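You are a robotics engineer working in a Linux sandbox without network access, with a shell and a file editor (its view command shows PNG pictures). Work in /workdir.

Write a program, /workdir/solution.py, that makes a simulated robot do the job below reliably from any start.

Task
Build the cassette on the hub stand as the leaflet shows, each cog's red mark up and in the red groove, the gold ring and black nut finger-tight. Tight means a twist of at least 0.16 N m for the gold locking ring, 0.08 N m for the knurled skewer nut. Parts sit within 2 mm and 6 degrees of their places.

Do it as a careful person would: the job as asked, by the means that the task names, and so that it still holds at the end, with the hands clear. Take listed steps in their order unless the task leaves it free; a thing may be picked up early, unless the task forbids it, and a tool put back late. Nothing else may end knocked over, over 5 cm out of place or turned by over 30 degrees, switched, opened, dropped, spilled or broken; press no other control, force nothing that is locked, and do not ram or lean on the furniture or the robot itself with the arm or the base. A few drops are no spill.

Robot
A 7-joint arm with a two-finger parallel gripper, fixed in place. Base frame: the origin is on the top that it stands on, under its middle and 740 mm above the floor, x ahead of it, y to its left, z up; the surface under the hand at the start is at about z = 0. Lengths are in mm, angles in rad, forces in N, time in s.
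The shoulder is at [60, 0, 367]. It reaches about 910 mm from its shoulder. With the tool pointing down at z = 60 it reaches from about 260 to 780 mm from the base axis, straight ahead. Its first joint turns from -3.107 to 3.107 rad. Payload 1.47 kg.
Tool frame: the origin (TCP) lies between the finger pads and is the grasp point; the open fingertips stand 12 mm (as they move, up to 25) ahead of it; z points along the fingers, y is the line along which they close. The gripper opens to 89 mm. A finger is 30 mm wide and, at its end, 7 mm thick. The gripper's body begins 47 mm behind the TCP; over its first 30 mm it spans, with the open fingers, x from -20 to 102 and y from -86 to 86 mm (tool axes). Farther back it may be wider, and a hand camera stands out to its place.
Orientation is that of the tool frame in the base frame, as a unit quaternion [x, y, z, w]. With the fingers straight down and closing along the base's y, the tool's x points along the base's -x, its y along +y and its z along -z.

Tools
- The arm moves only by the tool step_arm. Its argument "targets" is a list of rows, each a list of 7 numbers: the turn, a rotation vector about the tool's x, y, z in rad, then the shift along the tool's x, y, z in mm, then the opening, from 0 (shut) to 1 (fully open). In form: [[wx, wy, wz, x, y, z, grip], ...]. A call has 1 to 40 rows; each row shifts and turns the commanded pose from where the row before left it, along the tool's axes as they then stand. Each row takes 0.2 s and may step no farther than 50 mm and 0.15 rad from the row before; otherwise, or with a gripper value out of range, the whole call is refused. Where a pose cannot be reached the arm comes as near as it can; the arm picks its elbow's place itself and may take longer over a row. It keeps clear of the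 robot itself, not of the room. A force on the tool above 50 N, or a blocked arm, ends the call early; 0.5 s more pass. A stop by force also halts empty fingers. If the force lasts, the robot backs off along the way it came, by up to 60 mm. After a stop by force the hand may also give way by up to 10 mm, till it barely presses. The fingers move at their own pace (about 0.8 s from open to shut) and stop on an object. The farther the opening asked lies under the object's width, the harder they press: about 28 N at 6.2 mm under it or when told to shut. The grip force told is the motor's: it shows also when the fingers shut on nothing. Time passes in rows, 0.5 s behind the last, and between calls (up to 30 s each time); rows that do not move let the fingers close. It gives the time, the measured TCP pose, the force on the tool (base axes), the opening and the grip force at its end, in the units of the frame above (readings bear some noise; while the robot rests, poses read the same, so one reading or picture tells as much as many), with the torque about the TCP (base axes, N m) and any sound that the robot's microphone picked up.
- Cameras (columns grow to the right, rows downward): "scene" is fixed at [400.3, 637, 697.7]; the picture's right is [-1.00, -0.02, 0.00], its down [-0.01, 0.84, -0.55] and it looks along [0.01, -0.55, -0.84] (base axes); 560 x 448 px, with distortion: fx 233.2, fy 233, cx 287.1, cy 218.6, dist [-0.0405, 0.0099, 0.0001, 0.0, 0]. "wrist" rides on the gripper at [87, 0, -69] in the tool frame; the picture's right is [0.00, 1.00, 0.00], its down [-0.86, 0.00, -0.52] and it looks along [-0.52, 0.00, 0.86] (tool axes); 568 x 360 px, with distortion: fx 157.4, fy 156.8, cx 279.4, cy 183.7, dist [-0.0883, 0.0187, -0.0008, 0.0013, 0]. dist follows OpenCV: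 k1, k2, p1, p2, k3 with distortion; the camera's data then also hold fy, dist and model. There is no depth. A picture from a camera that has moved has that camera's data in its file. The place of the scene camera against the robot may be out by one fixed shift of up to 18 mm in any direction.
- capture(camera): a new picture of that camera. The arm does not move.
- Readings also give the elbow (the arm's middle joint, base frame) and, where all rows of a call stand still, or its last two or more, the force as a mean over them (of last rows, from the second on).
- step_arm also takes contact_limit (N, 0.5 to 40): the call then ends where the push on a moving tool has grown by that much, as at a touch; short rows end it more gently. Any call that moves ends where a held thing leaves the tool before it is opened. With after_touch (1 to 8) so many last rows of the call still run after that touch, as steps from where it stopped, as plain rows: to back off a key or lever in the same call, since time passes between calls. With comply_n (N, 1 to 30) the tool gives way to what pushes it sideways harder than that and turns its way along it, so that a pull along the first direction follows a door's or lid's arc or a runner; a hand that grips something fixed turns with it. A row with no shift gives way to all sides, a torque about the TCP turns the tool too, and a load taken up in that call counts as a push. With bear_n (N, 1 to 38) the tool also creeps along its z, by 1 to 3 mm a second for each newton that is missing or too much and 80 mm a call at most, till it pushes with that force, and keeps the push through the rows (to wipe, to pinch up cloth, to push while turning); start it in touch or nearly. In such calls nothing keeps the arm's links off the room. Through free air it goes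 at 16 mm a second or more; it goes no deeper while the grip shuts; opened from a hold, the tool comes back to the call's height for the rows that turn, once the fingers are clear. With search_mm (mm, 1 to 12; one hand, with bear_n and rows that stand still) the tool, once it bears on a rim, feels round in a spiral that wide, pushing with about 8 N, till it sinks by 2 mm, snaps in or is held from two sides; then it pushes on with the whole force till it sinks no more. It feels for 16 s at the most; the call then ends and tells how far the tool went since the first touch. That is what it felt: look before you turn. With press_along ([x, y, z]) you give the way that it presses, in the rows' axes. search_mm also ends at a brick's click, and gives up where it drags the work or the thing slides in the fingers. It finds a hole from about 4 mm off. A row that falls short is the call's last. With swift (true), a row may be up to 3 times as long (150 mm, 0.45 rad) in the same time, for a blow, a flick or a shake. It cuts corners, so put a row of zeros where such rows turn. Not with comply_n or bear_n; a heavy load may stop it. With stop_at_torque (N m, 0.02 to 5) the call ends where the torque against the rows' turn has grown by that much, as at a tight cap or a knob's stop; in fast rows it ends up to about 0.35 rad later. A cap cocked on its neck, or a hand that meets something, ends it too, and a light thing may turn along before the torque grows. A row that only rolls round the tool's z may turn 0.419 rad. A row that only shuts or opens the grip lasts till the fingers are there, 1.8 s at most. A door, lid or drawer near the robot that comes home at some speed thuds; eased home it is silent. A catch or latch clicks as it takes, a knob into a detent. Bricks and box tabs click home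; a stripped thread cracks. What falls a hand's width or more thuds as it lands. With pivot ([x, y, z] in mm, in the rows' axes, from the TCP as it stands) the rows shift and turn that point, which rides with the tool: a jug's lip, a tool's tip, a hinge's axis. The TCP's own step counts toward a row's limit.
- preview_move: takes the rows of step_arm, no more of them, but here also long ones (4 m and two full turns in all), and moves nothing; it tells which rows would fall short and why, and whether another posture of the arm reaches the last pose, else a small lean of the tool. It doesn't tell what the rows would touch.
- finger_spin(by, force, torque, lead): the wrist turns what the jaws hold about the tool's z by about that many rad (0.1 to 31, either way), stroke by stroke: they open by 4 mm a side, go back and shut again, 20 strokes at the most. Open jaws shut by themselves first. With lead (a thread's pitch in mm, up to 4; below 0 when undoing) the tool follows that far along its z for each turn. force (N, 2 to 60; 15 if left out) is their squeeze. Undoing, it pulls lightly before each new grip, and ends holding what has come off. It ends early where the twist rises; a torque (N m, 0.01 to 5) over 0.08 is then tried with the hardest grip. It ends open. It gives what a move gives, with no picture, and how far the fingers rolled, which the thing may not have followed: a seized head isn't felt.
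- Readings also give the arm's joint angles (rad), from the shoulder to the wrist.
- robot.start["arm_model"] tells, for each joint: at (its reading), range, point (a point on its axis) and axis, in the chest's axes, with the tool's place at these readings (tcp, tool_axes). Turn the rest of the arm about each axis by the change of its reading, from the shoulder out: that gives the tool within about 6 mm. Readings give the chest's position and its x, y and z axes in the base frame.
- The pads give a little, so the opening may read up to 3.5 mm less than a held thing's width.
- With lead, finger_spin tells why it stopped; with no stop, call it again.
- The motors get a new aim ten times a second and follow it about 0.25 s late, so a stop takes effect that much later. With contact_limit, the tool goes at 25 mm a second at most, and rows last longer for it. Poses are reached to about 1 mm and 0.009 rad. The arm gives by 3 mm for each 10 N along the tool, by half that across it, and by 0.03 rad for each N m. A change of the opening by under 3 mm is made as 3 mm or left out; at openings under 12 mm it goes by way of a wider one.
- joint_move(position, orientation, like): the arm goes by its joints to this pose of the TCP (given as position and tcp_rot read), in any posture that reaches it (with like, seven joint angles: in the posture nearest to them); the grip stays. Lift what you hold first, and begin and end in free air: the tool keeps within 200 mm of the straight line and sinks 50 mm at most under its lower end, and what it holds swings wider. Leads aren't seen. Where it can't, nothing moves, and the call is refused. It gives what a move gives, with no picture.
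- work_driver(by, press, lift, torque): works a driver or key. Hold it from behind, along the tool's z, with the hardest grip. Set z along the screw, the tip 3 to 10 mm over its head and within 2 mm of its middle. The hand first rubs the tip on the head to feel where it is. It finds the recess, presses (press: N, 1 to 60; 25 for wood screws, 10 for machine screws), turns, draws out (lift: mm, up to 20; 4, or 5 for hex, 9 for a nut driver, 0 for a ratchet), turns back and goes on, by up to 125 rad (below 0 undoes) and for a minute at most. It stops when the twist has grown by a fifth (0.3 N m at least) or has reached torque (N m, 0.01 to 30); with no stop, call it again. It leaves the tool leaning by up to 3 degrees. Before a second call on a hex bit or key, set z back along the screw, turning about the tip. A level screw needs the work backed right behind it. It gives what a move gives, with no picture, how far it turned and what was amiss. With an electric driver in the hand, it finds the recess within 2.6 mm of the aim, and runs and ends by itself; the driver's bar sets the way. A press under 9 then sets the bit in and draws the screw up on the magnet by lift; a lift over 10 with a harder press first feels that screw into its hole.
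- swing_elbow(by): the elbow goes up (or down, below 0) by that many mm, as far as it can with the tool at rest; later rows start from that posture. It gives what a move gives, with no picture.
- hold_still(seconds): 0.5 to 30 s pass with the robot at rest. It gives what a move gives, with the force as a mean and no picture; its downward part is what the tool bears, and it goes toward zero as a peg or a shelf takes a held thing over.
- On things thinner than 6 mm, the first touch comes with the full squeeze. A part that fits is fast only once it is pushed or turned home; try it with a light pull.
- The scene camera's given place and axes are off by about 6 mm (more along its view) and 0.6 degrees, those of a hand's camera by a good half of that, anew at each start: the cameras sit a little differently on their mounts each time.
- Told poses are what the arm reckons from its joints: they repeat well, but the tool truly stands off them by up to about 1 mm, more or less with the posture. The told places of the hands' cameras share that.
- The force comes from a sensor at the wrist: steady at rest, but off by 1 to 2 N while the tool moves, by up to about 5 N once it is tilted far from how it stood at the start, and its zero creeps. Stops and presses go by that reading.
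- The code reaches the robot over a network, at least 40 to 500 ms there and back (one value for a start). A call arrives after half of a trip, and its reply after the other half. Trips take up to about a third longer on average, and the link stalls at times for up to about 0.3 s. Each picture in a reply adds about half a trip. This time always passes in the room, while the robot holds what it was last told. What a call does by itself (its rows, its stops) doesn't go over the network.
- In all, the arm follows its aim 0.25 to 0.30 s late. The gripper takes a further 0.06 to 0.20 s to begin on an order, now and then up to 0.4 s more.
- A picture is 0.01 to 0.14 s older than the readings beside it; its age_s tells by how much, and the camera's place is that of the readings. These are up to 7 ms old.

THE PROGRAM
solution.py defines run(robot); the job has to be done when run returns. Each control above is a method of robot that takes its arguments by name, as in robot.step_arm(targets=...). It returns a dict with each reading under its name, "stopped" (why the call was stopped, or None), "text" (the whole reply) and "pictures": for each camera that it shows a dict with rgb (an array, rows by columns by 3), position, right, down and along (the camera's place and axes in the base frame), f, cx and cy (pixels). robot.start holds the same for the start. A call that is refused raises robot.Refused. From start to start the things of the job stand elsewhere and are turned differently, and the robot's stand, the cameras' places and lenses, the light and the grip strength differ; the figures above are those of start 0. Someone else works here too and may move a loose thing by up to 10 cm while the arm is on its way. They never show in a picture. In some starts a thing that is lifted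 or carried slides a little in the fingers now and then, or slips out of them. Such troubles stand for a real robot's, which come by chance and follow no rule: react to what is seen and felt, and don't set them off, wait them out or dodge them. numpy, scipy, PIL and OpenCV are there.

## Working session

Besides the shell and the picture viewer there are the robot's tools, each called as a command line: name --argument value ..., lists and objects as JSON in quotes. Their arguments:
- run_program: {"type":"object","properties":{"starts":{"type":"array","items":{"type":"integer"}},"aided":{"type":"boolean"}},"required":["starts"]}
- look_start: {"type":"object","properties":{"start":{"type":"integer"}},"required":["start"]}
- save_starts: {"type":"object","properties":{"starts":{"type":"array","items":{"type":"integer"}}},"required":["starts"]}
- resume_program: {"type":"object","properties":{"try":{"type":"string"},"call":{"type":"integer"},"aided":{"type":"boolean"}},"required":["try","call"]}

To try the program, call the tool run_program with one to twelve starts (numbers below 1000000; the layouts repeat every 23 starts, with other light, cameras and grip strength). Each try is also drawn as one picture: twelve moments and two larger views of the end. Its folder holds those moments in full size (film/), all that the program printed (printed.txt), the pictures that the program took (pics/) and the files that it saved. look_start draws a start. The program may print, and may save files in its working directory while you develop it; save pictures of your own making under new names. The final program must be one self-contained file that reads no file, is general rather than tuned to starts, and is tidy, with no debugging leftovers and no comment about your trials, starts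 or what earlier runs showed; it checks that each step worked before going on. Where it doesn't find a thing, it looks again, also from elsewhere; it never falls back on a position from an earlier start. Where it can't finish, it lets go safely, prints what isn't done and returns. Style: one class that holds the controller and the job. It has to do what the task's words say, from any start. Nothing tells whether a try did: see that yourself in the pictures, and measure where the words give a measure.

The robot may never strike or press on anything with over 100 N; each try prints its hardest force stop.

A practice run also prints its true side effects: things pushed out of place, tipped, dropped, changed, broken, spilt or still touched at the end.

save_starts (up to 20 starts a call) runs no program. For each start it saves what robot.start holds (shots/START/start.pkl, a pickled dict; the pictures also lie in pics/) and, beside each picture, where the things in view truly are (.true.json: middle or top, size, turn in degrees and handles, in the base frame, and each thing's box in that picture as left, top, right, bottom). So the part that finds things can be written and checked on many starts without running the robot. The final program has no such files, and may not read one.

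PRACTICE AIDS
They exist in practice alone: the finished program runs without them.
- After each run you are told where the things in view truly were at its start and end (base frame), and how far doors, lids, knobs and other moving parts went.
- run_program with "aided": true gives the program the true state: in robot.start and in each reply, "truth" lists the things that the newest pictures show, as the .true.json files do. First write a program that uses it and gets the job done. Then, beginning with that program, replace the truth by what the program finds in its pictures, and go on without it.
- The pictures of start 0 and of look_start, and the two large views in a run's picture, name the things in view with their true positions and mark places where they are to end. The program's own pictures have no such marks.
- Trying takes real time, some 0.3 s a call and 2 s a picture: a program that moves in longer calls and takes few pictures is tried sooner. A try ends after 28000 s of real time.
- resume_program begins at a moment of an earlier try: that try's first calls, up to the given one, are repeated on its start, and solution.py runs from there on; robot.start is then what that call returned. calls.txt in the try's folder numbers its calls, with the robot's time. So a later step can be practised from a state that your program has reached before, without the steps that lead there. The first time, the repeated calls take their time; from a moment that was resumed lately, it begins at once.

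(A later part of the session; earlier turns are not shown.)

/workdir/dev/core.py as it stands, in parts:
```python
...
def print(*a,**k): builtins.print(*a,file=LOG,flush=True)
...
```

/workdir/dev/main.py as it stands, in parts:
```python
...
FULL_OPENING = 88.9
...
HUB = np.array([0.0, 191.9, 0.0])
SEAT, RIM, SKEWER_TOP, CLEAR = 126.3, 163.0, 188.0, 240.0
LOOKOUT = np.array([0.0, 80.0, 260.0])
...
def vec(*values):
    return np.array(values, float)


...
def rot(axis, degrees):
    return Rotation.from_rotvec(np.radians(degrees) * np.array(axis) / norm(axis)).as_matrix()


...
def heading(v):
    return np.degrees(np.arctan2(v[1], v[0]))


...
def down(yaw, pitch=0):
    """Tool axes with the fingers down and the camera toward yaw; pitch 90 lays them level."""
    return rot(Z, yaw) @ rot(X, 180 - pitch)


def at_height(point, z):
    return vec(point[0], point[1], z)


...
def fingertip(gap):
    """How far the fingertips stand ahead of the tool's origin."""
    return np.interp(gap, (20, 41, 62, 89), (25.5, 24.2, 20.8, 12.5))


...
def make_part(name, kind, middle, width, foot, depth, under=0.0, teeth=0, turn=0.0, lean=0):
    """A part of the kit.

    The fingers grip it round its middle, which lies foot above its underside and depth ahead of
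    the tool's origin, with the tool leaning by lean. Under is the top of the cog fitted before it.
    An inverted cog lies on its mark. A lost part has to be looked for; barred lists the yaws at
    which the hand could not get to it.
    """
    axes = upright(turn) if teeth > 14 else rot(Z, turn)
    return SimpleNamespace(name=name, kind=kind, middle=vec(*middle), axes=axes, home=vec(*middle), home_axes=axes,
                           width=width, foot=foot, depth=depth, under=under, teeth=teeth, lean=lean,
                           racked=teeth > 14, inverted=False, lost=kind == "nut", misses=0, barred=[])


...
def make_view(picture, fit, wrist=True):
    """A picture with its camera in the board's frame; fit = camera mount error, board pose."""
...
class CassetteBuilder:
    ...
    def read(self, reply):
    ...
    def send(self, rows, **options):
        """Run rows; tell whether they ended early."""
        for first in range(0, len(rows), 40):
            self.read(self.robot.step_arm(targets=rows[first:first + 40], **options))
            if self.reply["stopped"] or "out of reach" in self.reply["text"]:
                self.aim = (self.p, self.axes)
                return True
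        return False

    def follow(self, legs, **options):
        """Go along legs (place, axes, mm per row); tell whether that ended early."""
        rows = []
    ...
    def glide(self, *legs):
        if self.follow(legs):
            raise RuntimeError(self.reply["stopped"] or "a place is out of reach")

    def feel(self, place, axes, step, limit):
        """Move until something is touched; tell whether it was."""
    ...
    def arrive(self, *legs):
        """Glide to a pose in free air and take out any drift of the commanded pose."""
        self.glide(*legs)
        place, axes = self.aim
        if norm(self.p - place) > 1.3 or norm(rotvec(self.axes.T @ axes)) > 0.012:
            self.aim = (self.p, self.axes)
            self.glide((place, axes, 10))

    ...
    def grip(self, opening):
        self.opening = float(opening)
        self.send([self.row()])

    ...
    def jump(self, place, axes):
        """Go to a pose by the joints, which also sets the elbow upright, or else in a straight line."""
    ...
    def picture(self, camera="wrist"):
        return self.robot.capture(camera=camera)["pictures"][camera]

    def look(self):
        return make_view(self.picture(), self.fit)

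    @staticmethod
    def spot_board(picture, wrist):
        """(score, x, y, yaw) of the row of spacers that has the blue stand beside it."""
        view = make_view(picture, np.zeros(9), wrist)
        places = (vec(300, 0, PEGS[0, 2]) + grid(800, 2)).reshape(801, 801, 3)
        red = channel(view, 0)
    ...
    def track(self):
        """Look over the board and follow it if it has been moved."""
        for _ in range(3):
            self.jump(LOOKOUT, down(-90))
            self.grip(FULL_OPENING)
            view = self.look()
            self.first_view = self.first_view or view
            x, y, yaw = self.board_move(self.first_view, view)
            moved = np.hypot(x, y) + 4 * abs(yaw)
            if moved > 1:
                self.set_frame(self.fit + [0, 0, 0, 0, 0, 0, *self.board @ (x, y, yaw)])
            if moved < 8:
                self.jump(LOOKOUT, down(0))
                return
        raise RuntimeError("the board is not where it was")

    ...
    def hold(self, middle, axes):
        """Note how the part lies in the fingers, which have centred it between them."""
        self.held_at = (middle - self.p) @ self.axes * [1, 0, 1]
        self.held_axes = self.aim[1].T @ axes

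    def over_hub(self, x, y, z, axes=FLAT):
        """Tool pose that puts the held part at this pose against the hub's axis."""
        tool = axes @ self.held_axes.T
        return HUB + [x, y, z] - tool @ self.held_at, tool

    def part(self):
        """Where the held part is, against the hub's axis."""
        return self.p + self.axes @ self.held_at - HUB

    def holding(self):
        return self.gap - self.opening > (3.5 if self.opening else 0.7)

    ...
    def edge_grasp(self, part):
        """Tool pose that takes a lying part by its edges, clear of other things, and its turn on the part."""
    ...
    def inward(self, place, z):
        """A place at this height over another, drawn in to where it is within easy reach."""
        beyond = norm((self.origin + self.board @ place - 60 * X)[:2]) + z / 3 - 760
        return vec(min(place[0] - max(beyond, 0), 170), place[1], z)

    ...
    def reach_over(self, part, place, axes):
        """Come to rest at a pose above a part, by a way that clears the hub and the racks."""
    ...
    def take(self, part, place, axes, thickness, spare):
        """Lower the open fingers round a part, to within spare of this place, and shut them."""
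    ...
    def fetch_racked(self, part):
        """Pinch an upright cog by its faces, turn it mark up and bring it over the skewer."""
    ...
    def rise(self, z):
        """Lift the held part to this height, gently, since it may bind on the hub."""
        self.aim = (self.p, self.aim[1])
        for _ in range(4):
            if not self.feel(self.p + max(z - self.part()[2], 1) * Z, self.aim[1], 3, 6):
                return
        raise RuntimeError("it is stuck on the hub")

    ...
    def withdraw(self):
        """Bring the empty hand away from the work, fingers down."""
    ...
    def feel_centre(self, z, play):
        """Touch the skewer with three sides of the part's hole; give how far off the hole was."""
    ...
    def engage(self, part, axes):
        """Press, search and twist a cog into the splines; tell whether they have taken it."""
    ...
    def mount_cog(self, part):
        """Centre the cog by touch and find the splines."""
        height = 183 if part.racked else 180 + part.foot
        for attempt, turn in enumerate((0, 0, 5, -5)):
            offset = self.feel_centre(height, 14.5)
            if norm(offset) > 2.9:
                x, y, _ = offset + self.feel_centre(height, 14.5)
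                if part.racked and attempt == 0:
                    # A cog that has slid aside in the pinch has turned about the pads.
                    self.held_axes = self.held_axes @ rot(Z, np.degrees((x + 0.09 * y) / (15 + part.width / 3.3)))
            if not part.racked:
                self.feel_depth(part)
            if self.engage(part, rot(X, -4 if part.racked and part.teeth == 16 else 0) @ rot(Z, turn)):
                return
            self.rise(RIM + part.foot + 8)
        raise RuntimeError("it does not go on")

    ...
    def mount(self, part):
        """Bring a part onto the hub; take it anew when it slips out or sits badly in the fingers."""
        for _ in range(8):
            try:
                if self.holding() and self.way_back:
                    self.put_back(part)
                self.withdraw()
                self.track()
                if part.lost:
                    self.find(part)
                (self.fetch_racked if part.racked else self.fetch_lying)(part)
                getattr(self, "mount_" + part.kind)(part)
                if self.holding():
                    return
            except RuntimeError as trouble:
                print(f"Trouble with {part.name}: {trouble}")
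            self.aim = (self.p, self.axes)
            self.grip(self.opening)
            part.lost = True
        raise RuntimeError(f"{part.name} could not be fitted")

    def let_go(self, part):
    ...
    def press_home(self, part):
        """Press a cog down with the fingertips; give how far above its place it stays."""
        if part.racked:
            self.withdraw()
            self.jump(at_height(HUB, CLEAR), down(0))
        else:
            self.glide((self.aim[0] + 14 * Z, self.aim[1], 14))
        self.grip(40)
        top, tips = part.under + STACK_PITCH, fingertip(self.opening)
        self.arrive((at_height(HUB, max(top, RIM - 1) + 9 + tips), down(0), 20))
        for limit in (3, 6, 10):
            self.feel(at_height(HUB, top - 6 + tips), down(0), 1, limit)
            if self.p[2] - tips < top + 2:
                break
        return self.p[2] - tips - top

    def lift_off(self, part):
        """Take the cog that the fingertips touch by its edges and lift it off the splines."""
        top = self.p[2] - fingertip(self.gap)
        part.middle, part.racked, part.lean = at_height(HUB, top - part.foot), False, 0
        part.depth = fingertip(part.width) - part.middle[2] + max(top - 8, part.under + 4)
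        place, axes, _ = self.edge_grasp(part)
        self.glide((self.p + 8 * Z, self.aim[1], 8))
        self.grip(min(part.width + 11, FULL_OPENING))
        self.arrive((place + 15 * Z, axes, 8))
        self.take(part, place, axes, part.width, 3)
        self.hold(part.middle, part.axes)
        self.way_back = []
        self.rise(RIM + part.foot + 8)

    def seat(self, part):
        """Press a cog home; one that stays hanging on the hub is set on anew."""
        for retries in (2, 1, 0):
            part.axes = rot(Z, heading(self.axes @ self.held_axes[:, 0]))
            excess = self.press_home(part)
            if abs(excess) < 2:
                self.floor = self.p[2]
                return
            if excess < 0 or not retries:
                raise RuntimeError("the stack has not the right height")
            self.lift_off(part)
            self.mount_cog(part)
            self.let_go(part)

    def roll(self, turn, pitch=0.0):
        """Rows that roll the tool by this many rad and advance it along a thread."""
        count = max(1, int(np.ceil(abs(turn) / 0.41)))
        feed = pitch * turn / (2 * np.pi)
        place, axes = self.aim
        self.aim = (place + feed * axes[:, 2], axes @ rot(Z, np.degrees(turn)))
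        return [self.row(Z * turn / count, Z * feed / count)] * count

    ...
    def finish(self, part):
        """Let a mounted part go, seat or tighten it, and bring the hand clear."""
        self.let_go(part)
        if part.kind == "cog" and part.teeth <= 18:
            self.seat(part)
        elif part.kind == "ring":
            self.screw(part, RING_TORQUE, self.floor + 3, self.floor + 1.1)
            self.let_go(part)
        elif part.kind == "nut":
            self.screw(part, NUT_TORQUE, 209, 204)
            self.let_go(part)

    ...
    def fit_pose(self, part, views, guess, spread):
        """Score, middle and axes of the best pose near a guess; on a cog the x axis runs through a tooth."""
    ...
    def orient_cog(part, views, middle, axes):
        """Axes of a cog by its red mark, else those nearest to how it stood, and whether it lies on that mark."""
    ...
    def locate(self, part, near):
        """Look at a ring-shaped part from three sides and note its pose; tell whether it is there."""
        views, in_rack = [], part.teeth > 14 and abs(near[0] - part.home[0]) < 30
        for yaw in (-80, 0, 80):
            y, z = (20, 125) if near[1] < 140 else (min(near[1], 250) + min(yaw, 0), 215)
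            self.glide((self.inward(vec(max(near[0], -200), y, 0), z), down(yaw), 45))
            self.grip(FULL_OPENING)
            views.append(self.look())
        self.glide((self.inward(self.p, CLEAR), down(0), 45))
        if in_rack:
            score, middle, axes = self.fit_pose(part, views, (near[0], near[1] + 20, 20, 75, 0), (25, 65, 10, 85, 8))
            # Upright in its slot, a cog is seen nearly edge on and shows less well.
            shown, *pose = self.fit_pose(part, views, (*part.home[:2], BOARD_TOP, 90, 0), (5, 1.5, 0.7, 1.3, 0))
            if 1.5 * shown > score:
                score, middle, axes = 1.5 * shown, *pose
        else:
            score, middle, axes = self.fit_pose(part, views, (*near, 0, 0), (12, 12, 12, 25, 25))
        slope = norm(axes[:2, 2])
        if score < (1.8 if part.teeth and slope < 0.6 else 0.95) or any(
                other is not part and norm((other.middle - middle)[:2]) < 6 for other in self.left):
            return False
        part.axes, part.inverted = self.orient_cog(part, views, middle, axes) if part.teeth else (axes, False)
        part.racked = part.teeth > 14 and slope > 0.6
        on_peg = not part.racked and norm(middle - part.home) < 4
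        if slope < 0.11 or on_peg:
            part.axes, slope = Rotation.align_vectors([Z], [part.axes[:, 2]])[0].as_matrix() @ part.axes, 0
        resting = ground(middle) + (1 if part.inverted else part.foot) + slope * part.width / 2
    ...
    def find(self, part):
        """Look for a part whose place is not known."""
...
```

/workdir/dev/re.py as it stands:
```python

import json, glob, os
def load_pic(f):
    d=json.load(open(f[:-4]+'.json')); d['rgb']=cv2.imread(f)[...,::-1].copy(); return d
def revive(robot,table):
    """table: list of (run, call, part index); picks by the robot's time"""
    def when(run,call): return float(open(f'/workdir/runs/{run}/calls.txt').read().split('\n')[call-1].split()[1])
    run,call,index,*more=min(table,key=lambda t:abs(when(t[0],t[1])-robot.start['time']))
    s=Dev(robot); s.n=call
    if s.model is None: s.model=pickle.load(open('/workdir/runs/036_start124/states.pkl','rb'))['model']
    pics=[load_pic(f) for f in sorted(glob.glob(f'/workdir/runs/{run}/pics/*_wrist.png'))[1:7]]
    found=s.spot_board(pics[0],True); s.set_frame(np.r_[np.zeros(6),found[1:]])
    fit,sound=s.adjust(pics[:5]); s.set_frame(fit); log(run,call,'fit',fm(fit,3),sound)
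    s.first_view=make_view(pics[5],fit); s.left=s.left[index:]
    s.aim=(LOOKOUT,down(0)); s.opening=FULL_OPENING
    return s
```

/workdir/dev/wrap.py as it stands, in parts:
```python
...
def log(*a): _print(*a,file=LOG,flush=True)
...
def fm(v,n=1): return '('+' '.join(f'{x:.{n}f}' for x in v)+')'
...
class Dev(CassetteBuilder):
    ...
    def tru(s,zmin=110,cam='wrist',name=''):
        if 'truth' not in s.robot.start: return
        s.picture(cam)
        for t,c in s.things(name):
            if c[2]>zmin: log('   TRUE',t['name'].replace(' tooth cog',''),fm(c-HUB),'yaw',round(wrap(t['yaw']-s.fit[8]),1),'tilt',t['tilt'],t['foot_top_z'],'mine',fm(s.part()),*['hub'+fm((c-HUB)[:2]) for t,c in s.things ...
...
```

```bash
cd /workdir && cut -c1-220 runs/066_start187/log.txt; echo; cut -c1-220 runs/067_start190/log.txt
```

```text
065_start187 247 fit (-0.242 3.566 -5.415 0.001 0.001 -0.003 575.128 -112.041 3.116) True
248 510s reach_over P(192.9 158.4 113.3) e(0.5 0.4 0.7) F(-0.5 0.0 -0.1)  g 19.6 
249 512s descend/feel P(191.8 158.9 93.1) e(-0.5 0.9 -0.2) F(-0.3 -0.1 -0.2)  g 19.6 
250 514s take/grip P(192.0 158.3 93.4) e(-0.4 0.3 0.1) F(-0.3 -0.3 -0.1)  g 1.5 
251 521s carry H(0.1 -0.5 222.4) e(0.2 -0.5 0.5) F(-0.1 0.5 -1.0)  g 1.5 
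252 522s fetch_racked/jump H(-0.4 -0.1 211.6)  F(-0.1 0.4 -0.8)  g 1.5 
253 523s feel_centre H(-0.2 -0.4 183.3) e(-0.1 -0.4 0.3) F(0.1 0.5 -0.7)  g 1.5 
254 525s feel_centre H(-0.2 11.4 182.8)  F(0.4 -0.0 -0.8)  g 1.5 STOP
255 528s feel_centre H(-10.9 -5.9 182.3)  F(-0.0 1.2 -0.7)  g 2.0 STOP
256 531s feel_centre H(16.9 -9.1 183.5)  F(-0.5 1.1 -0.6)  g 2.0 STOP
OFFSET (3.5 -2.8)
257 532s feel_centre H(-0.1 0.1 182.9) e(-0.0 0.1 0.1) F(-0.1 0.5 -0.6)  g 2.0 
258 534s feel_centre H(-0.5 14.8 182.9)  F(-0.2 0.0 -0.6)  g 2.0 STOP
259 537s feel_centre H(-11.3 -6.6 183.7)  F(0.9 0.8 -0.8)  g 2.0 STOP
260 540s feel_centre H(12.5 -7.8 182.8)  F(-0.7 0.9 -0.3)  g 1.5 STOP
OFFSET (1.0 0.7)
261 541s engage H(0.3 0.3 168.3) e(0.1 0.3 0.2) F(-0.4 0.2 -0.7)  g 2.0 
262 543s engage/feel H(0.5 -0.2 161.5)  F(0.1 0.7 0.8)  g 2.0 STOP
263 550s engage/search P(7.2 135.8 155.4)  F(0.0 -0.4 2.7)  g 0.0 STOP the tool went since the first touch: [0.0, -4.1, -9.4] stopped in row 2: the held thing left the tool; =M
264 552s rise/feel P(6.8 136.2 175.1) e(-0.4 0.4 -0.1) F(-0.3 0.2 -0.3)  g 0.0 
265 553s feel_centre P(7.3 139.8 182.3) e(0.2 -0.4 -0.7) F(-0.2 0.5 -0.2)  g 0.0 
266 554s feel_centre P(7.0 148.8 182.3)  F(-0.0 -0.2 -0.2)  g 0.0 STOP
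ERR its hole is not round the skewer

065_start190 248 fit (1.378 1.595 8.739 0.002 0.005 0.005 533.006 -116.001 -4.776) True
249 513s reach_over P(192.1 158.8 112.7) e(-0.2 0.8 0.1) F(-0.4 -0.1 -0.2)  g 19.6 
250 515s descend/feel P(192.2 158.3 93.8) e(-0.1 0.3 0.5) F(0.1 0.0 1.1)  g 19.6 
251 516s take/grip P(192.1 158.0 93.5) e(-0.2 0.0 0.2) F(-0.2 -0.0 0.7)  g 1.5 
252 524s carry H(0.1 -0.3 222.5) e(0.3 -0.3 0.4) F(-0.5 -0.0 -0.3)  g 1.5 
253 524s fetch_racked/jump H(0.5 -0.4 212.3)  F(-0.5 0.3 0.0)  g 1.5 
254 526s feel_centre H(-0.3 -0.1 183.0) e(-0.2 -0.1 -0.1) F(-0.2 0.3 0.4)  g 1.5 
255 528s feel_centre H(0.1 14.7 183.3)  F(-0.4 -0.6 0.2)  g 1.5 STOP
256 530s feel_centre H(-11.7 -6.6 182.7)  F(-0.1 0.2 0.0)  g 1.5 STOP
257 533s feel_centre H(13.0 -7.1 183.6)  F(-1.5 0.4 0.1)  g 1.5 STOP
OFFSET (0.8 0.4)
258 535s engage H(0.4 -0.5 168.2) e(0.6 -0.5 0.5) F(-0.6 -0.1 -0.1)  g 1.5 
259 537s engage/feel H(0.2 0.1 162.4)  F(-0.6 0.0 1.6)  g 2.0 STOP
260 545s engage/search H(-0.5 -0.6 159.7)  F(-1.0 0.1 3.9)  g 1.5 STOP the tool went since the first touch: [-1.7, -0.5, -2.6] stopped in row 2: it sank and bears again, or is held from two sides; =M
261 546s sink/feel H(-0.4 -0.6 159.6)  F(-0.7 0.2 2.3)  g 1.5 STOP
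262 547s engage H(-1.0 -0.8 159.2) e(-0.8 -0.3 1.4) F(-5.7 -1.5 6.6)  g 2.0 
263 548s engage H(-0.9 -0.6 159.1) e(-0.1 0.0 1.2) F(-1.9 0.1 4.4)  g 1.5 
264 549s sink/feel H(-0.9 -0.6 159.4)  F(-1.5 -0.0 3.8)  g 1.5 STOP
holding True
```

```bash
cd /workdir && python3 - <<'E'
import glob,re
for f in sorted(glob.glob('runs/0[3-6]*/log.txt')):
    if f[5:8]<'036': continue
    L=open(f).read().split('\n'); tag=''
    for i,l in enumerate(L):
        if l.startswith('=='): tag=l
        if l.startswith('FOUND') and 'nut' not in tag:
            fits=[x for x in L[max(0,i-2):i] if x.startswith('FIT')]
            if not fits: continue
            nz=float(l.split(' n (')[1].split(')')[0].split()[2]) if ' n (' in l else 1
            nxt=[x for x in L[i+1:i+14] if x.startswith('PRINT')]
            if abs(nz)<=.8 or 'cog' not in tag: print(f[5:17],tag[3:14],[x.split()[1] for x in fits],l[6:l.index(' mark')], nxt[0][-25:] if nxt else '')
E
```

```text
036_start134 the 16-toot ['1.58', '1.32'] (204.4 158.7 46.5) n (0.00 -1.00 -0.00) 
036_start135 the 18-toot ['0.99', '0.91'] (-205.8 159.8 49.5) n (0.00 -1.00 0.03) 
036_start139 the 24-toot ['0.92', '0.91'] (204.4 206.8 61.7) n (0.00 -1.00 0.00) 
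037_start1/l spacer 4 ['1.73'] (1.0 93.3 13.5) n (0.00 0.00 1.00) 
037_start1/l the 32-toot ['1.89', '0.35'] (200.3 219.2 83.4) n (-0.01 -0.87 -0.49) 
037_start1/l the 28-toot ['1.18', '1.12'] (-204.8 254.2 70.5) n (0.00 -1.00 0.03) 
037_start1/l the 21-toot ['1.76', '0.54'] (-204.5 177.8 59.7) n (-0.01 -0.76 -0.65) 
037_start35/ spacer 1 ['1.21'] (-212.3 18.0 20.6) n (0.27 0.21 0.94) 
037_start35/ the 32-toot ['1.7', '0.31'] (211.5 219.4 84.6) n (-0.00 -0.86 -0.50) 
037_start35/ the 21-toot ['1.67', '0.44'] (-197.7 178.4 61.9) n (-0.11 -0.75 -0.65) 
037_start37/ spacer 5 ['1.52'] (61.3 42.1 13.5) n (-0.00 -0.00 1.00) he fingers did not get it
037_start37/ spacer 5 ['1.6'] (110.0 109.9 13.5) n (-0.00 0.00 1.00) he fingers did not get it
037_start37/ the 28-toot ['1.13', '1.07'] (-205.0 254.2 70.4) n (0.00 -1.00 0.03) 
037_start4/l spacer 2 ['1.43'] (-115.9 49.4 24.0) n (-0.36 -0.36 0.86) 
037_start4/l the 28-toot ['1.15', '0.31'] (-187.6 208.8 69.1) n (-0.09 -0.97 -0.23) he fingers did not get it
037_start4/l the 28-toot ['1.14', '0.31'] (-187.2 209.5 69.7) n (-0.07 -0.97 -0.25) he fingers did not get it
037_start5/l spacer 6 ['1.58'] (120.5 44.8 13.5) n (-0.00 0.00 1.00) s met something beside it
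037_start5/l spacer 6 ['1.56'] (120.7 44.8 13.5) n (0.00 -0.00 1.00) s met something beside it
037_start5/l the 32-toot ['1.76', '0.26'] (206.5 219.2 84.0) n (-0.01 -0.86 -0.50) 
037_start5/l the 28-toot ['1.03', '0.94'] (-205.2 254.2 71.5) n (0.00 -1.00 0.03) 
037_start5/l the 24-toot ['1.08', '0.3'] (206.9 222.0 72.7) n (0.01 -0.93 0.36) he fingers did not get it
037_start5/l the 24-toot ['1.03', '1.0'] (204.6 202.8 61.5) n (0.00 -1.00 -0.02) 
037_start7/l spacer 1 ['1.55'] (-170.4 50.1 20.7) n (0.25 -0.24 0.94) 
037_start7/l the 32-toot ['1.94', '0.41'] (205.3 218.8 83.6) n (-0.01 -0.87 -0.50) 
037_start7/l the 28-toot ['1.74', '0.49'] (-205.6 220.1 73.2) n (-0.02 -0.81 -0.58) 
037_start7/l the 24-toot ['2.46', '0.61'] (206.0 172.1 64.2) n (0.00 -0.74 -0.67) 
041_start1/l spacer 4 ['1.71'] (78.9 69.1 13.5) n (-0.00 0.00 1.00) 
041_start35/ spacer 4 ['1.5'] (41.3 69.1 13.5) n (0.00 -0.00 1.00) 
041_start37/ spacer 4 ['1.61'] (87.4 68.5 13.5) n (-0.00 -0.00 1.00) 
041_start5/l spacer 4 ['1.65'] (20.9 69.3 13.5) n (0.00 0.00 1.00) 
048_start160  ['3.47'] (200.0 80.0 21.0) n (0.00 0.00 1.00) 
051_start146 spacer 7 ['1.69'] (234.0 0.0 23.5) n (0.00 -0.00 1.00) 
052_start160  ['3.0'] (198.8 88.2 20.1) n (-0.05 0.23 0.97) 
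053_start160 lay 110 70 ['2.83'] (110.5 69.9 13.0) n (0.00 0.00 1.00) 
053_start160 lay 110 70 ['2.9'] (63.0 54.6 13.0) n (0.00 -0.00 1.00) 
053_start160 lay 110 70 ['3.22'] (-78.1 -0.2 22.8) n (0.00 0.00 1.00) 
053_start160 lay 30 60 ['2.8'] (31.3 60.3 13.0) n (-0.00 -0.00 1.00) 
053_start160 lay 30 60 ['3.21'] (-78.1 0.0 23.6) n (0.00 -0.00 1.00) 
054_start149 the 16-toot ['1.43', '1.31'] (204.6 158.4 46.2) n (0.00 -1.00 0.03) 
054_start151 the 28-toot ['1.45', '1.45'] (-204.7 254.1 70.5) n (0.00 -1.00 0.01) 
054_start153 spacer 7 ['1.68'] (234.0 0.0 23.5) n (0.00 0.00 1.00) 
062_start176 the 18-toot ['1.34', '1.35'] (-209.0 158.1 49.5) n (0.00 -1.00 0.00) s met something beside it
062_start176 the 18-toot ['1.37', '1.36'] (-208.8 157.9 49.5) n (0.00 -1.00 0.01) s met something beside it
062_start176 the 18-toot ['1.34', '1.34'] (-207.9 158.1 49.5) n (0.00 -1.00 -0.00) s met something beside it
062_start176 the 18-toot ['1.34', '1.26'] (-207.3 159.1 51.5) n (0.00 -1.00 0.00) s met something beside it
062_start176 the 18-toot ['1.38', '1.28'] (-206.3 158.2 49.5) n (0.00 -1.00 -0.00) s met something beside it
062_start176 the 18-toot ['1.42', '1.26'] (-206.2 159.3 49.5) n (0.00 -1.00 0.03) s met something beside it
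062_start177 the 18-toot ['1.46', '1.12'] (-208.3 158.8 50.7) n (0.00 -1.00 0.03) s met something beside it
062_start177 the 18-toot ['1.41', '0.95'] (-205.6 156.2 50.8) n (0.00 -1.00 -0.03) s met something beside it
062_start177 the 18-toot ['1.38', '1.01'] (-205.6 156.3 50.7) n (0.00 -1.00 -0.03) s met something beside it
062_start177 the 18-toot ['1.36', '1.0'] (-204.6 155.8 51.5) n (0.00 -1.00 -0.03) s met something beside it
062_start177 the 18-toot ['1.39', '1.03'] (-205.1 159.3 51.5) n (0.00 -1.00 0.02) s met something beside it
062_start177 the 18-toot ['1.44', '1.06'] (-205.2 159.1 51.5) n (0.00 -1.00 -0.00) s met something beside it
062_start179 the 18-toot ['1.23', '1.21'] (-205.3 158.2 49.5) n (0.00 -1.00 0.01) s met something beside it
062_start179 the 18-toot ['1.25', '1.24'] (-205.6 158.6 49.5) n (0.00 -1.00 0.01) s met something beside it
062_start179 the 18-toot ['1.23', '1.19'] (-205.3 158.4 49.5) n (0.00 -1.00 0.02) s met something beside it
062_start179 the 18-toot ['1.29', '1.29'] (-205.1 158.5 49.5) n (0.00 -1.00 0.02) s met something beside it
062_start179 the 18-toot ['1.22', '1.17'] (-205.2 157.8 49.5) n (0.00 -1.00 0.02) s met something beside it
062_start179 the 18-toot ['1.2', '1.17'] (-204.4 158.3 51.2) n (0.00 -1.00 0.03) s met something beside it
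062_start179 the 16-toot ['1.44'] (-64.7 10.6 47.9) n (-0.52 -0.47 -0.72) he fingers did not get it
062_start182 the 18-toot ['1.37', '1.37'] (-206.5 158.4 49.5) n (0.00 -1.00 -0.02) s met something beside it
062_start182 the 18-toot ['1.37', '1.39'] (-206.4 158.2 49.5) n (0.00 -1.00 -0.02) s met something beside it
062_start182 the 18-toot ['1.41', '1.23'] (-206.9 158.4 49.5) n (0.00 -1.00 -0.02) s met something beside it
062_start182 the 18-toot ['1.38', '1.22'] (-206.3 157.8 49.5) n (0.00 -1.00 -0.01) s met something beside it
062_start182 the 18-toot ['1.39', '1.41'] (-206.1 157.9 49.5) n (0.00 -1.00 -0.00) s met something beside it
062_start182 the 18-toot ['1.37', '1.26'] (-206.2 158.1 49.5) n (0.00 -1.00 -0.01) s met something beside it
062_start184 the 18-toot ['1.21', '1.21'] (-204.8 157.9 49.5) n (0.00 -1.00 0.01) s met something beside it
062_start184 the 18-toot ['1.25', '0.88'] (-205.9 159.1 49.5) n (0.00 -1.00 -0.03) 
062_start186 the 18-toot ['1.4', '1.32'] (-206.0 158.6 49.5) n (0.00 -1.00 0.02) s met something beside it
062_start186 the 18-toot ['1.44', '1.27'] (-205.8 158.6 49.5) n (0.00 -1.00 0.02) s met something beside it
062_start186 the 18-toot ['1.41', '1.29'] (-206.1 159.3 50.6) n (0.00 -1.00 -0.01) s met something beside it
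062_start186 the 18-toot ['1.39', '1.34'] (-206.8 158.4 49.9) n (0.00 -1.00 0.01) s met something beside it
062_start186 the 18-toot ['1.4', '1.31'] (-206.0 158.9 51.0) n (0.00 -1.00 0.03) s met something beside it
062_start186 the 18-toot ['1.41', '1.23'] (-206.4 160.2 49.5) n (0.00 -1.00 0.03) s met something beside it
062_start186 the 16-toot ['1.15'] (-76.1 10.2 51.4) n (0.59 -0.30 0.75) he fingers did not get it
063_start184 the 12-toot ['1.26'] (200.8 158.4 32.1) n (0.55 -0.28 0.79) cog: it lies out of reach
```

```bash
cd /workdir && cat > dev/e14.py <<'E'

def run(robot):
    s=revive(robot,[('065_start187',247,11),('065_start190',248,11)]); part=s.left[0]
    rng=np.random.default_rng(int(robot.start['time']))
    s.fetch_racked(part); s.feel_centre(183,14.5)
    for k in range(6):
        a=rng.uniform(0,360); r=rng.uniform(0,8); x,y,_=rot(Z,a)@X*r; yaw=rng.uniform(-12,12)
        log('== hang',fm((x,y,yaw)))
        try:
            s.glide((*s.over_hub(x,y,183,rot(Z,yaw)),10),(*s.over_hub(x,y,170,rot(Z,yaw)),10)); s.feel(*s.over_hub(x,y,162,rot(Z,yaw)),2,2)
            s.let_go(part); s.withdraw(); s.jump(LOOKOUT,down(-90))
            ok=s.locate(part,at_height(HUB,RIM-6)); s.tru(152)
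            log('LOC',ok,fm(part.middle-HUB),fm(part.axes[:,2],2),'yaw',round(heading(part.axes[:,0]),1),part.inverted)
            if not ok: return
            part.lost=True
            place,axes,_=s.edge_grasp(part); log('grasp',fm(place-HUB),round(heading(axes[:,0])),fm(axes[:,2],2))
            s.opening=min(part.width+11,FULL_OPENING)
            s.reach_over(part,place+22*Z,axes); s.take(part,place,axes,part.width,4); s.hold(part.middle,part.axes); s.tru(152)
            s.rise(183); s.tru(152); s.feel_centre(181,14.5)
        except RuntimeError as e: log('ERR',e); s.tru(152); return
    s.mount_cog(part); s.let_go(part); log('EXCESS',s.press_home(part)); s.tru(150)
E
cat dev/main.py dev/wrap.py dev/re.py dev/e14.py > solution.py
```

```text
(no output)
```

resume_program --try "065_start190" --call 248 --aided true

```text
start 190: the program ran to its end; ended at 580 s after 43 calls; force stops 0; side effects: cog is still touched; picture: runs/068_start190/film.png
truly, at the start (base frame, mm): cog spacer middle [299.0, -97.0, 24.0], turned -5.0 degrees; thirty two tooth cog middle [758.0, 118.0, 78.0], turned 175.0 degrees; cog spacer middle [377.0, -103.0, 24.0], turned -5.0 degrees; twenty eight tooth cog middle [349.0, 152.0, 70.0], turned 175.0 degrees; cog spacer middle [455.0, -110.0, 24.0], turned -5.0 degrees; twenty four tooth cog middle [754.0, 71.0, 62.0], turned 175.0 degrees; cog spacer middle [532.0, -116.0, 24.0], turned -5.0 degrees; twenty one tooth cog middle [345.0, 105.0, 56.0], turned 175.0 degrees; cog spacer middle [610.0, -123.0, 24.0], turned -5.0 degrees; eighteen tooth cog middle [341.0, 58.0, 50.0], turned 175.0 degrees; cog spacer middle [688.0, -129.0, 24.0], turned -5.0 degrees; sixteen tooth cog middle [750.0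, 24.0, 46.0], turned 175.0 degrees; cog spacer middle [766.0, -136.0, 24.0], turned -5.0 degrees; fourteen tooth cog middle [738.0, -53.0, 21.0], turned -30.0 degrees; twelve tooth cog middle [340.0, -20.0, 22.0], turned 35.0 degrees; gold locking ring middle [444.0, -39.0, 25.0], turned -5.0 degrees
truly, at the end (base frame, mm): thirty two tooth cog middle [548.0, 75.0, 130.0], turned -5.0 degrees; twenty eight tooth cog middle [548.0, 75.0, 135.0], turned -5.0 degrees; twenty four tooth cog middle [548.0, 75.0, 139.0], turned -5.0 degrees; twenty one tooth cog middle [548.0, 75.0, 144.0], turned -5.0 degrees; eighteen tooth cog middle [548.0, 75.0, 149.0], turned -5.0 degrees; cog spacer middle [548.0, 75.0, 151.0], turned -6.0 degrees; sixteen tooth cog middle [543.0, 85.0, 167.0], turned 16.0 degrees; cog spacer middle [765.0, -136.0, 24.0], turned -5.0 degrees; fourteen tooth cog middle [738.0, -53.0, 21.0], turned -30.0 degrees; twelve tooth cog middle [340.0, -20.0, 22.0], turned 35.0 degrees; gold locking ring middle [443.0, -38.0, 25.0], turned -5.0 degrees; knurled skewer nut middle [621.0, -178.0, 10.0], turned -88.0 degrees; hub stand middle [548.0, 75.0, 101.0], turned -5.0 degrees; cassette board middle [542.0, 5.0, 14.0], turned -5.0 degrees; cassette leaflet middle [680.0, 309.0, 133.0], turned -10.0 degrees; rusty bearing middle [355.0, 227.0, 24.0], turned 175.0 degrees
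```

```bash
cd /workdir; cut -c1-200 runs/068_start190/log.txt | tail -n +8
```

```text
255 526s feel_centre H(-0.1 -0.2 182.5) e(-0.0 -0.2 -0.4) F(-0.5 0.3 0.0)  g 1.5 
256 528s feel_centre H(-0.0 15.0 183.1)  F(-0.2 -0.6 0.3)  g 1.5 STOP
257 531s feel_centre H(-12.3 -7.5 182.4)  F(0.5 0.3 0.1)  g 1.5 STOP
258 533s feel_centre H(11.7 -6.6 182.9)  F(-1.1 0.4 0.4)  g 1.5 STOP
OFFSET (-0.6 0.7)
== hang (-3.2 -1.6 -7.0)
259 535s run H(-3.1 -1.5 170.6) e(0.1 0.0 0.2) F(-0.8 0.1 -0.2)  g 1.5 
260 537s run/feel H(-3.4 -1.6 164.3)  F(-0.4 -0.2 0.9)  g 1.5 STOP
261 538s let_go P(-1.7 141.2 168.1) e(0.0 0.0 0.2) F(-0.7 0.0 0.4)  g 7.9 
262 540s withdraw P(-49.9 60.3 221.0) e(0.1 0.3 1.0) F(-1.0 -0.3 0.7)  g 7.9 
263 542s withdraw/jump P(-0.1 80.0 260.5)  F(-0.5 -0.1 0.3)  g 7.9 
264 543s run/jump P(0.0 79.9 260.4) e(0.0 -0.1 0.4) F(-0.3 -0.0 0.3)  g 7.9 
265 544s locate P(-0.1 112.2 214.8) e(-0.1 0.3 -0.2) F(-0.8 -0.1 0.7)  g 7.9 
266 546s locate/grip P(-0.6 112.0 215.0) e(-0.6 0.1 -0.0) F(-0.4 -0.1 0.6)  g 88.9 
268 548s locate P(-0.1 191.9 215.2) e(-0.1 -0.0 0.2) F(-0.4 -0.0 0.7)  g 88.9 
269 549s locate/grip P(-0.2 191.8 215.2) e(-0.2 -0.1 0.2) F(-0.4 -0.1 0.7)  g 88.9 
271 552s locate P(0.3 192.3 215.1) e(0.3 0.4 0.1) F(-0.6 -0.2 0.3)  g 88.9 
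272 553s locate/grip P(0.3 192.2 215.3) e(0.3 0.3 0.3) F(-0.4 -0.3 0.4)  g 88.9 
274 556s locate P(0.5 192.0 240.3) e(0.2 -0.2 0.3) F(-0.2 -0.2 0.5)  g 88.9 
FIT 2.2 (-6.1 189.0 160.4) (-0.19 -0.18 0.96)
   TRUE sixteen (-4.7 -3.6 162.0) yaw -10.2 tilt 19 [145.0, 179.0] mine (-0.1 0.2 191.1) hub(-1.0 -0.3)
LOC True (-6.1 -2.9 160.4) (-0.19 -0.18 0.96) yaw -3.1 False
grasp (-8.4 -5.2 172.2) 43 (0.19 0.18 -0.96)
276 560s reach_over P(0.3 191.8 270.7) e(0.0 -0.4 0.7) F(-0.5 0.1 0.4)  g 79.6 
277 562s reach_over/jump P(-8.3 186.8 270.4)  F(-0.4 0.2 -0.3)  g 79.6 
278 566s descend/feel P(-8.3 186.5 194.7) e(0.1 -0.2 0.5) F(-0.3 -0.2 1.2)  g 79.6 
279 567s reach_over P(-8.5 186.5 194.6) e(-0.1 -0.2 0.4) F(-0.3 -0.0 0.8)  g 79.6 
280 568s descend/feel P(-8.5 186.7 172.9) e(-0.1 0.0 0.7) F(-0.3 0.1 0.5)  g 79.6 
281 570s take/grip P(-8.5 186.7 172.9) e(-0.1 0.0 0.7) F(-0.2 0.0 0.8)  g 76.8 
282 571s take/grip P(-8.5 186.8 172.8) e(-0.1 0.1 0.6) F(-0.2 0.0 0.8)  g 73.7 
283 573s take/grip P(-8.4 186.7 172.9) e(-0.0 -0.0 0.7) F(0.1 -0.3 0.8)  g 69.5 
284 574s take/grip H(0.7 2.7 125.6) e(-0.1 -0.8 1.0) F(0.7 -0.7 1.2)  g 68.4 
   TRUE sixteen (-6.7 -3.8 162.0) yaw -8.2 tilt 20 [145.0, 179.0] mine (-5.7 -3.4 160.4) hub(-1.0 -0.3)
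286 576s rise/feel H(-5.9 -2.9 183.0) e(-0.1 0.4 -0.0) F(-0.2 0.2 0.0)  g 68.4 
   TRUE sixteen (-4.9 -1.6 181.0) yaw -5.2 tilt 21 [164.0, 199.0] mine (-5.9 -2.9 183.0) hub(-1.0 -0.3)
   TRUE sixteen (-4.9 -1.6 181.0) yaw -5.2 tilt 21 [164.0, 199.0] mine (-5.9 -2.9 183.0) hub(-1.0 -0.3)
289 578s feel_centre H(-0.3 -0.4 180.6) e(-0.2 -0.3 -0.4) F(-0.5 -0.2 -0.2)  g 68.4 
290 580s feel_centre P(-0.5 208.8 193.6)  F(-0.4 -0.4 0.7)  g 62.0 STOP stopped in row 8: the held thing left the tool; =M
ERR its hole is not round the skewer
   TRUE sixteen (-6.8 9.2 167.0) yaw 20.8 tilt 32 [146.0, 189.0] mine (-0.4 17.0 180.3) hub(-1.0 -0.3)
```

```bash
cd /workdir && python3 - <<'E'
s=open('dev/main.py').read()
def rep(a,b):
    global s
    assert s.count(a)==1,a
    s=s.replace(a,b)
i=s.index("    def lift_off(self, part):"); j=s.index("    def roll(self")
s=s[:i]+'''    def lift_off(self, part):
        """See how a cog hangs on the hub, take it by its edges and lift it off the splines."""
        self.glide((at_height(HUB, 212), down(0), 20))
        self.grip(FULL_OPENING)
        views = [self.look_from(at_height(HUB, 212), yaw) for yaw in (120, 0, -120)]
        _, middle, axes = self.fit_pose(part, views, (*HUB[:2], (part.under + RIM) / 2, 0, 0), (9, 9, 7, 20, 20))
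        part.middle, part.axes = middle, self.orient_cog(part, views, middle, axes)[0]
        part.racked, part.lost = False, True
        part.depth = fingertip(part.width) - np.clip(RIM - 4 - part.under, 5, 9)
        place, axes, _ = self.edge_grasp(part)
        self.opening = min(part.width + 11, FULL_OPENING)
        self.arrive((at_height(HUB, 212), down(0), 45), (place + 22 * Z, axes, 10))
        self.take(part, place, axes, part.width, 4)
        self.hold(part.middle, part.axes)
        self.way_back = []
        self.rise(RIM + part.foot + 14)

    def seat(self, part):
        """Press a cog home; one that stays hanging on the hub is set on anew."""
        for _ in range(7):
            excess = self.press_home(part)
            if excess < 2:
                break
            try:
                self.lift_off(part)
                self.mount_cog(part)
            except RuntimeError as trouble:
                print(f"Trouble with {part.name}: {trouble}")
            self.let_go(part)
        if abs(excess) >= 2:
            raise RuntimeError("the stack has not the right height")
        self.floor = self.p[2]

'''+s[j:]
rep('''        return make_view(self.picture(), self.fit)
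''','''        return make_view(self.picture(), self.fit)

    def look_from(self, place, yaw):
        self.glide((place, down(yaw), 45))
        self.grip(FULL_OPENING)
        return self.look()
''')
rep('''            self.glide((self.inward(vec(max(near[0], -200), y, 0), z), down(yaw), 45))
            self.grip(FULL_OPENING)
            views.append(self.look())
''','''            views.append(self.look_from(self.inward(vec(max(near[0], -200), y, 0), z), yaw))
''')
rep("if score < (1.8 if part.teeth and slope < 0.6 else 0.95) or any(","if score < (1.8 if part.teeth and not (in_rack and slope > 0.6) else 0.95) or any(")
rep('''                if part.lost:
                    self.find(part)
''','''                if part.lost:
                    if part.small and self.press_home(part) > -2:
                        return
                    self.find(part)
''')
rep('''                if self.holding():
                    return
            except''','''                if self.holding():
                    self.let_go(part)
                    return
            except''')
rep('''        """Let a mounted part go, seat or tighten it, and bring the hand clear."""
        self.let_go(part)
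        if part.kind == "cog" and part.teeth <= 18:
''','''        """Seat or tighten a part that is on the hub."""
        if part.small:
''')
rep('''racked=teeth > 14, inverted=False, lost=kind == "nut", misses=0, barred=[])''','''small=0 < teeth <= 18, racked=teeth > 14, inverted=False, lost=kind == "nut",
                           misses=0, barred=[])''')
rep('''    An inverted cog lies on its mark. A lost part has to be looked for; barred lists the yaws at
    which the hand could not get to it.''','''    A small cog fits between the open fingers; an inverted one lies on its mark. A lost part has to
    be looked for; barred lists the yaws at which the hand could not get to it.''')
rep('''        self.grip(40)
''','''        self.grip(min(part.width - 12, 46))
''')
rep('''        self.jump(LOOKOUT, down(-90))
        if part.racked and self.locate''','''        self.withdraw()
        self.jump(LOOKOUT, down(-90))
        if part.racked and self.locate''')
rep('''            if self.engage(part, rot(X, -4 if part.racked and part.teeth == 16 else 0) @ rot(Z, turn)):
                return
''','''            dip = -4 if part.racked and part.teeth == 16 else 0
            if self.engage(part, rot(X, dip) @ rot(Z, turn)) or not self.holding():
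                return
''')
rep('''                return True
        return False

    def mount_cog''','''                return True
        # The short pinch on a small cog may slip before the splines show in the twist.
        return part.small and part.racked and rest - z > 2.8

    def mount_cog''')
open('dev/main.py','w').write(s)
E
cat > dev/e14.py <<'E'

class Hung(RuntimeError): pass
def hang(s,part,rng):
    a=rng.uniform(0,360); r=rng.choice([0.5,3,6]); x,y,_=rot(Z,a)@X*r; yaw=rng.uniform(-12,12)
    log('== hang',fm((x,y,yaw)))
    s.glide((*s.over_hub(x,y,181,rot(Z,yaw)),10),(*s.over_hub(x,y,172+part.foot,rot(Z,yaw)),10)); s.feel(*s.over_hub(x,y,163+part.foot,rot(Z,yaw)),2,2)
_mc=Dev.mount_cog
def mc(s,part):
    s.tru(part.under+3); log('HELD n',fm((s.axes@s.held_axes)[:,2],2),'yaw',round(heading((s.axes@s.held_axes)[:,0]),1))
    if s.todo>0:
        s.todo-=1; s.feel_centre(183 if part.racked else 180+part.foot,14.5); s.tru(part.under+3); hang(s,part,s.rng)
    else: _mc(s,part)
Dev.mount_cog=mc
_eg=Dev.edge_grasp
def eg(s,part):
    r=_eg(s,part)
    if part.middle[2]>140:
        s.tru(part.under+3); log('LOC',fm(part.middle-HUB),'tilt',round(np.degrees(np.arccos(part.axes[2,2]))),fm(part.axes[:,2],2),'yaw',round(heading(part.axes[:,0]),1),'grasp',round(heading(r[1][:,0])),fm(r[1][:,2],2))
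    return r
Dev.edge_grasp=eg
def run(robot):
    s=revive(robot,[('065_start187',247,11),('065_start190',248,11)]); part=s.left[0]
    s.rng=np.random.default_rng(int(robot.start['time'])+SEED); s.todo=4
    try:
        s.fetch_racked(part); s.mount_cog(part); s.let_go(part); s.seat(part); log('RES ok')
    except RuntimeError as e: log('ERR',e)
    s.tru(150)
SEED=1
E
cat dev/main.py dev/wrap.py dev/re.py dev/e14.py > solution.py; python3 -c "import ast;ast.parse(open('solution.py').read())"
```

```text
(no output)
```

resume_program --try "065_start190" --call 248 --aided true

```text
start 190: the program ran to its end; ended at 785 s after 166 calls; force stops 0; side effects: cog is still touched; picture: runs/069_start190/film.png
truly, at the start (base frame, mm): cog spacer middle [299.0, -97.0, 24.0], turned -5.0 degrees; thirty two tooth cog middle [758.0, 118.0, 78.0], turned 175.0 degrees; cog spacer middle [377.0, -103.0, 24.0], turned -5.0 degrees; twenty eight tooth cog middle [349.0, 152.0, 70.0], turned 175.0 degrees; cog spacer middle [455.0, -110.0, 24.0], turned -5.0 degrees; twenty four tooth cog middle [754.0, 71.0, 62.0], turned 175.0 degrees; cog spacer middle [532.0, -116.0, 24.0], turned -5.0 degrees; twenty one tooth cog middle [345.0, 105.0, 56.0], turned 175.0 degrees; cog spacer middle [610.0, -123.0, 24.0], turned -5.0 degrees; eighteen tooth cog middle [341.0, 58.0, 50.0], turned 175.0 degrees; cog spacer middle [688.0, -129.0, 24.0], turned -5.0 degrees; sixteen tooth cog middle [750.0, 24.0, 46.0], turned 175.0 degrees; cog spacer middle [766.0, -136.0, 24.0], turned -5.0 degrees; fourteen tooth cog middle [738.0, -53.0, 21.0], turned -30.0 degrees; twelve tooth cog middle [340.0, -20.0, 22.0], turned 35.0 degrees; gold locking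 ring middle [444.0, -39.0, 25.0], turned -5.0 degrees
truly, at the end (base frame, mm): thirty two tooth cog middle [548.0, 75.0, 130.0], turned -5.0 degrees; twenty eight tooth cog middle [548.0, 75.0, 135.0], turned -5.0 degrees; twenty four tooth cog middle [548.0, 75.0, 139.0], turned -5.0 degrees; twenty one tooth cog middle [548.0, 75.0, 144.0], turned -5.0 degrees; eighteen tooth cog middle [549.0, 75.0, 149.0], turned -5.0 degrees; sixteen tooth cog middle [548.0, 75.0, 153.0], turned -5.0 degrees; cog spacer middle [765.0, -136.0, 24.0], turned -5.0 degrees; fourteen tooth cog middle [738.0, -53.0, 21.0], turned -30.0 degrees; twelve tooth cog middle [340.0, -20.0, 22.0], turned 35.0 degrees; gold locking ring middle [444.0, -38.0, 25.0], turned -5.0 degrees; knurled skewer nut middle [621.0, -178.0, 10.0], turned -88.0 degrees; hub stand middle [548.0, 75.0, 101.0], turned -5.0 degrees; cassette board middle [543.0, 5.0, 14.0], turned -5.0 degrees; cassette leaflet middle [680.0, 309.0, 133.0], turned -10.0 degrees; rusty bearing middle [355.0, 227.0, 24.0], turned 175.0 degrees; scrap tray middle [252.0, 250.0, 13.0], turned -5.0 degrees
```

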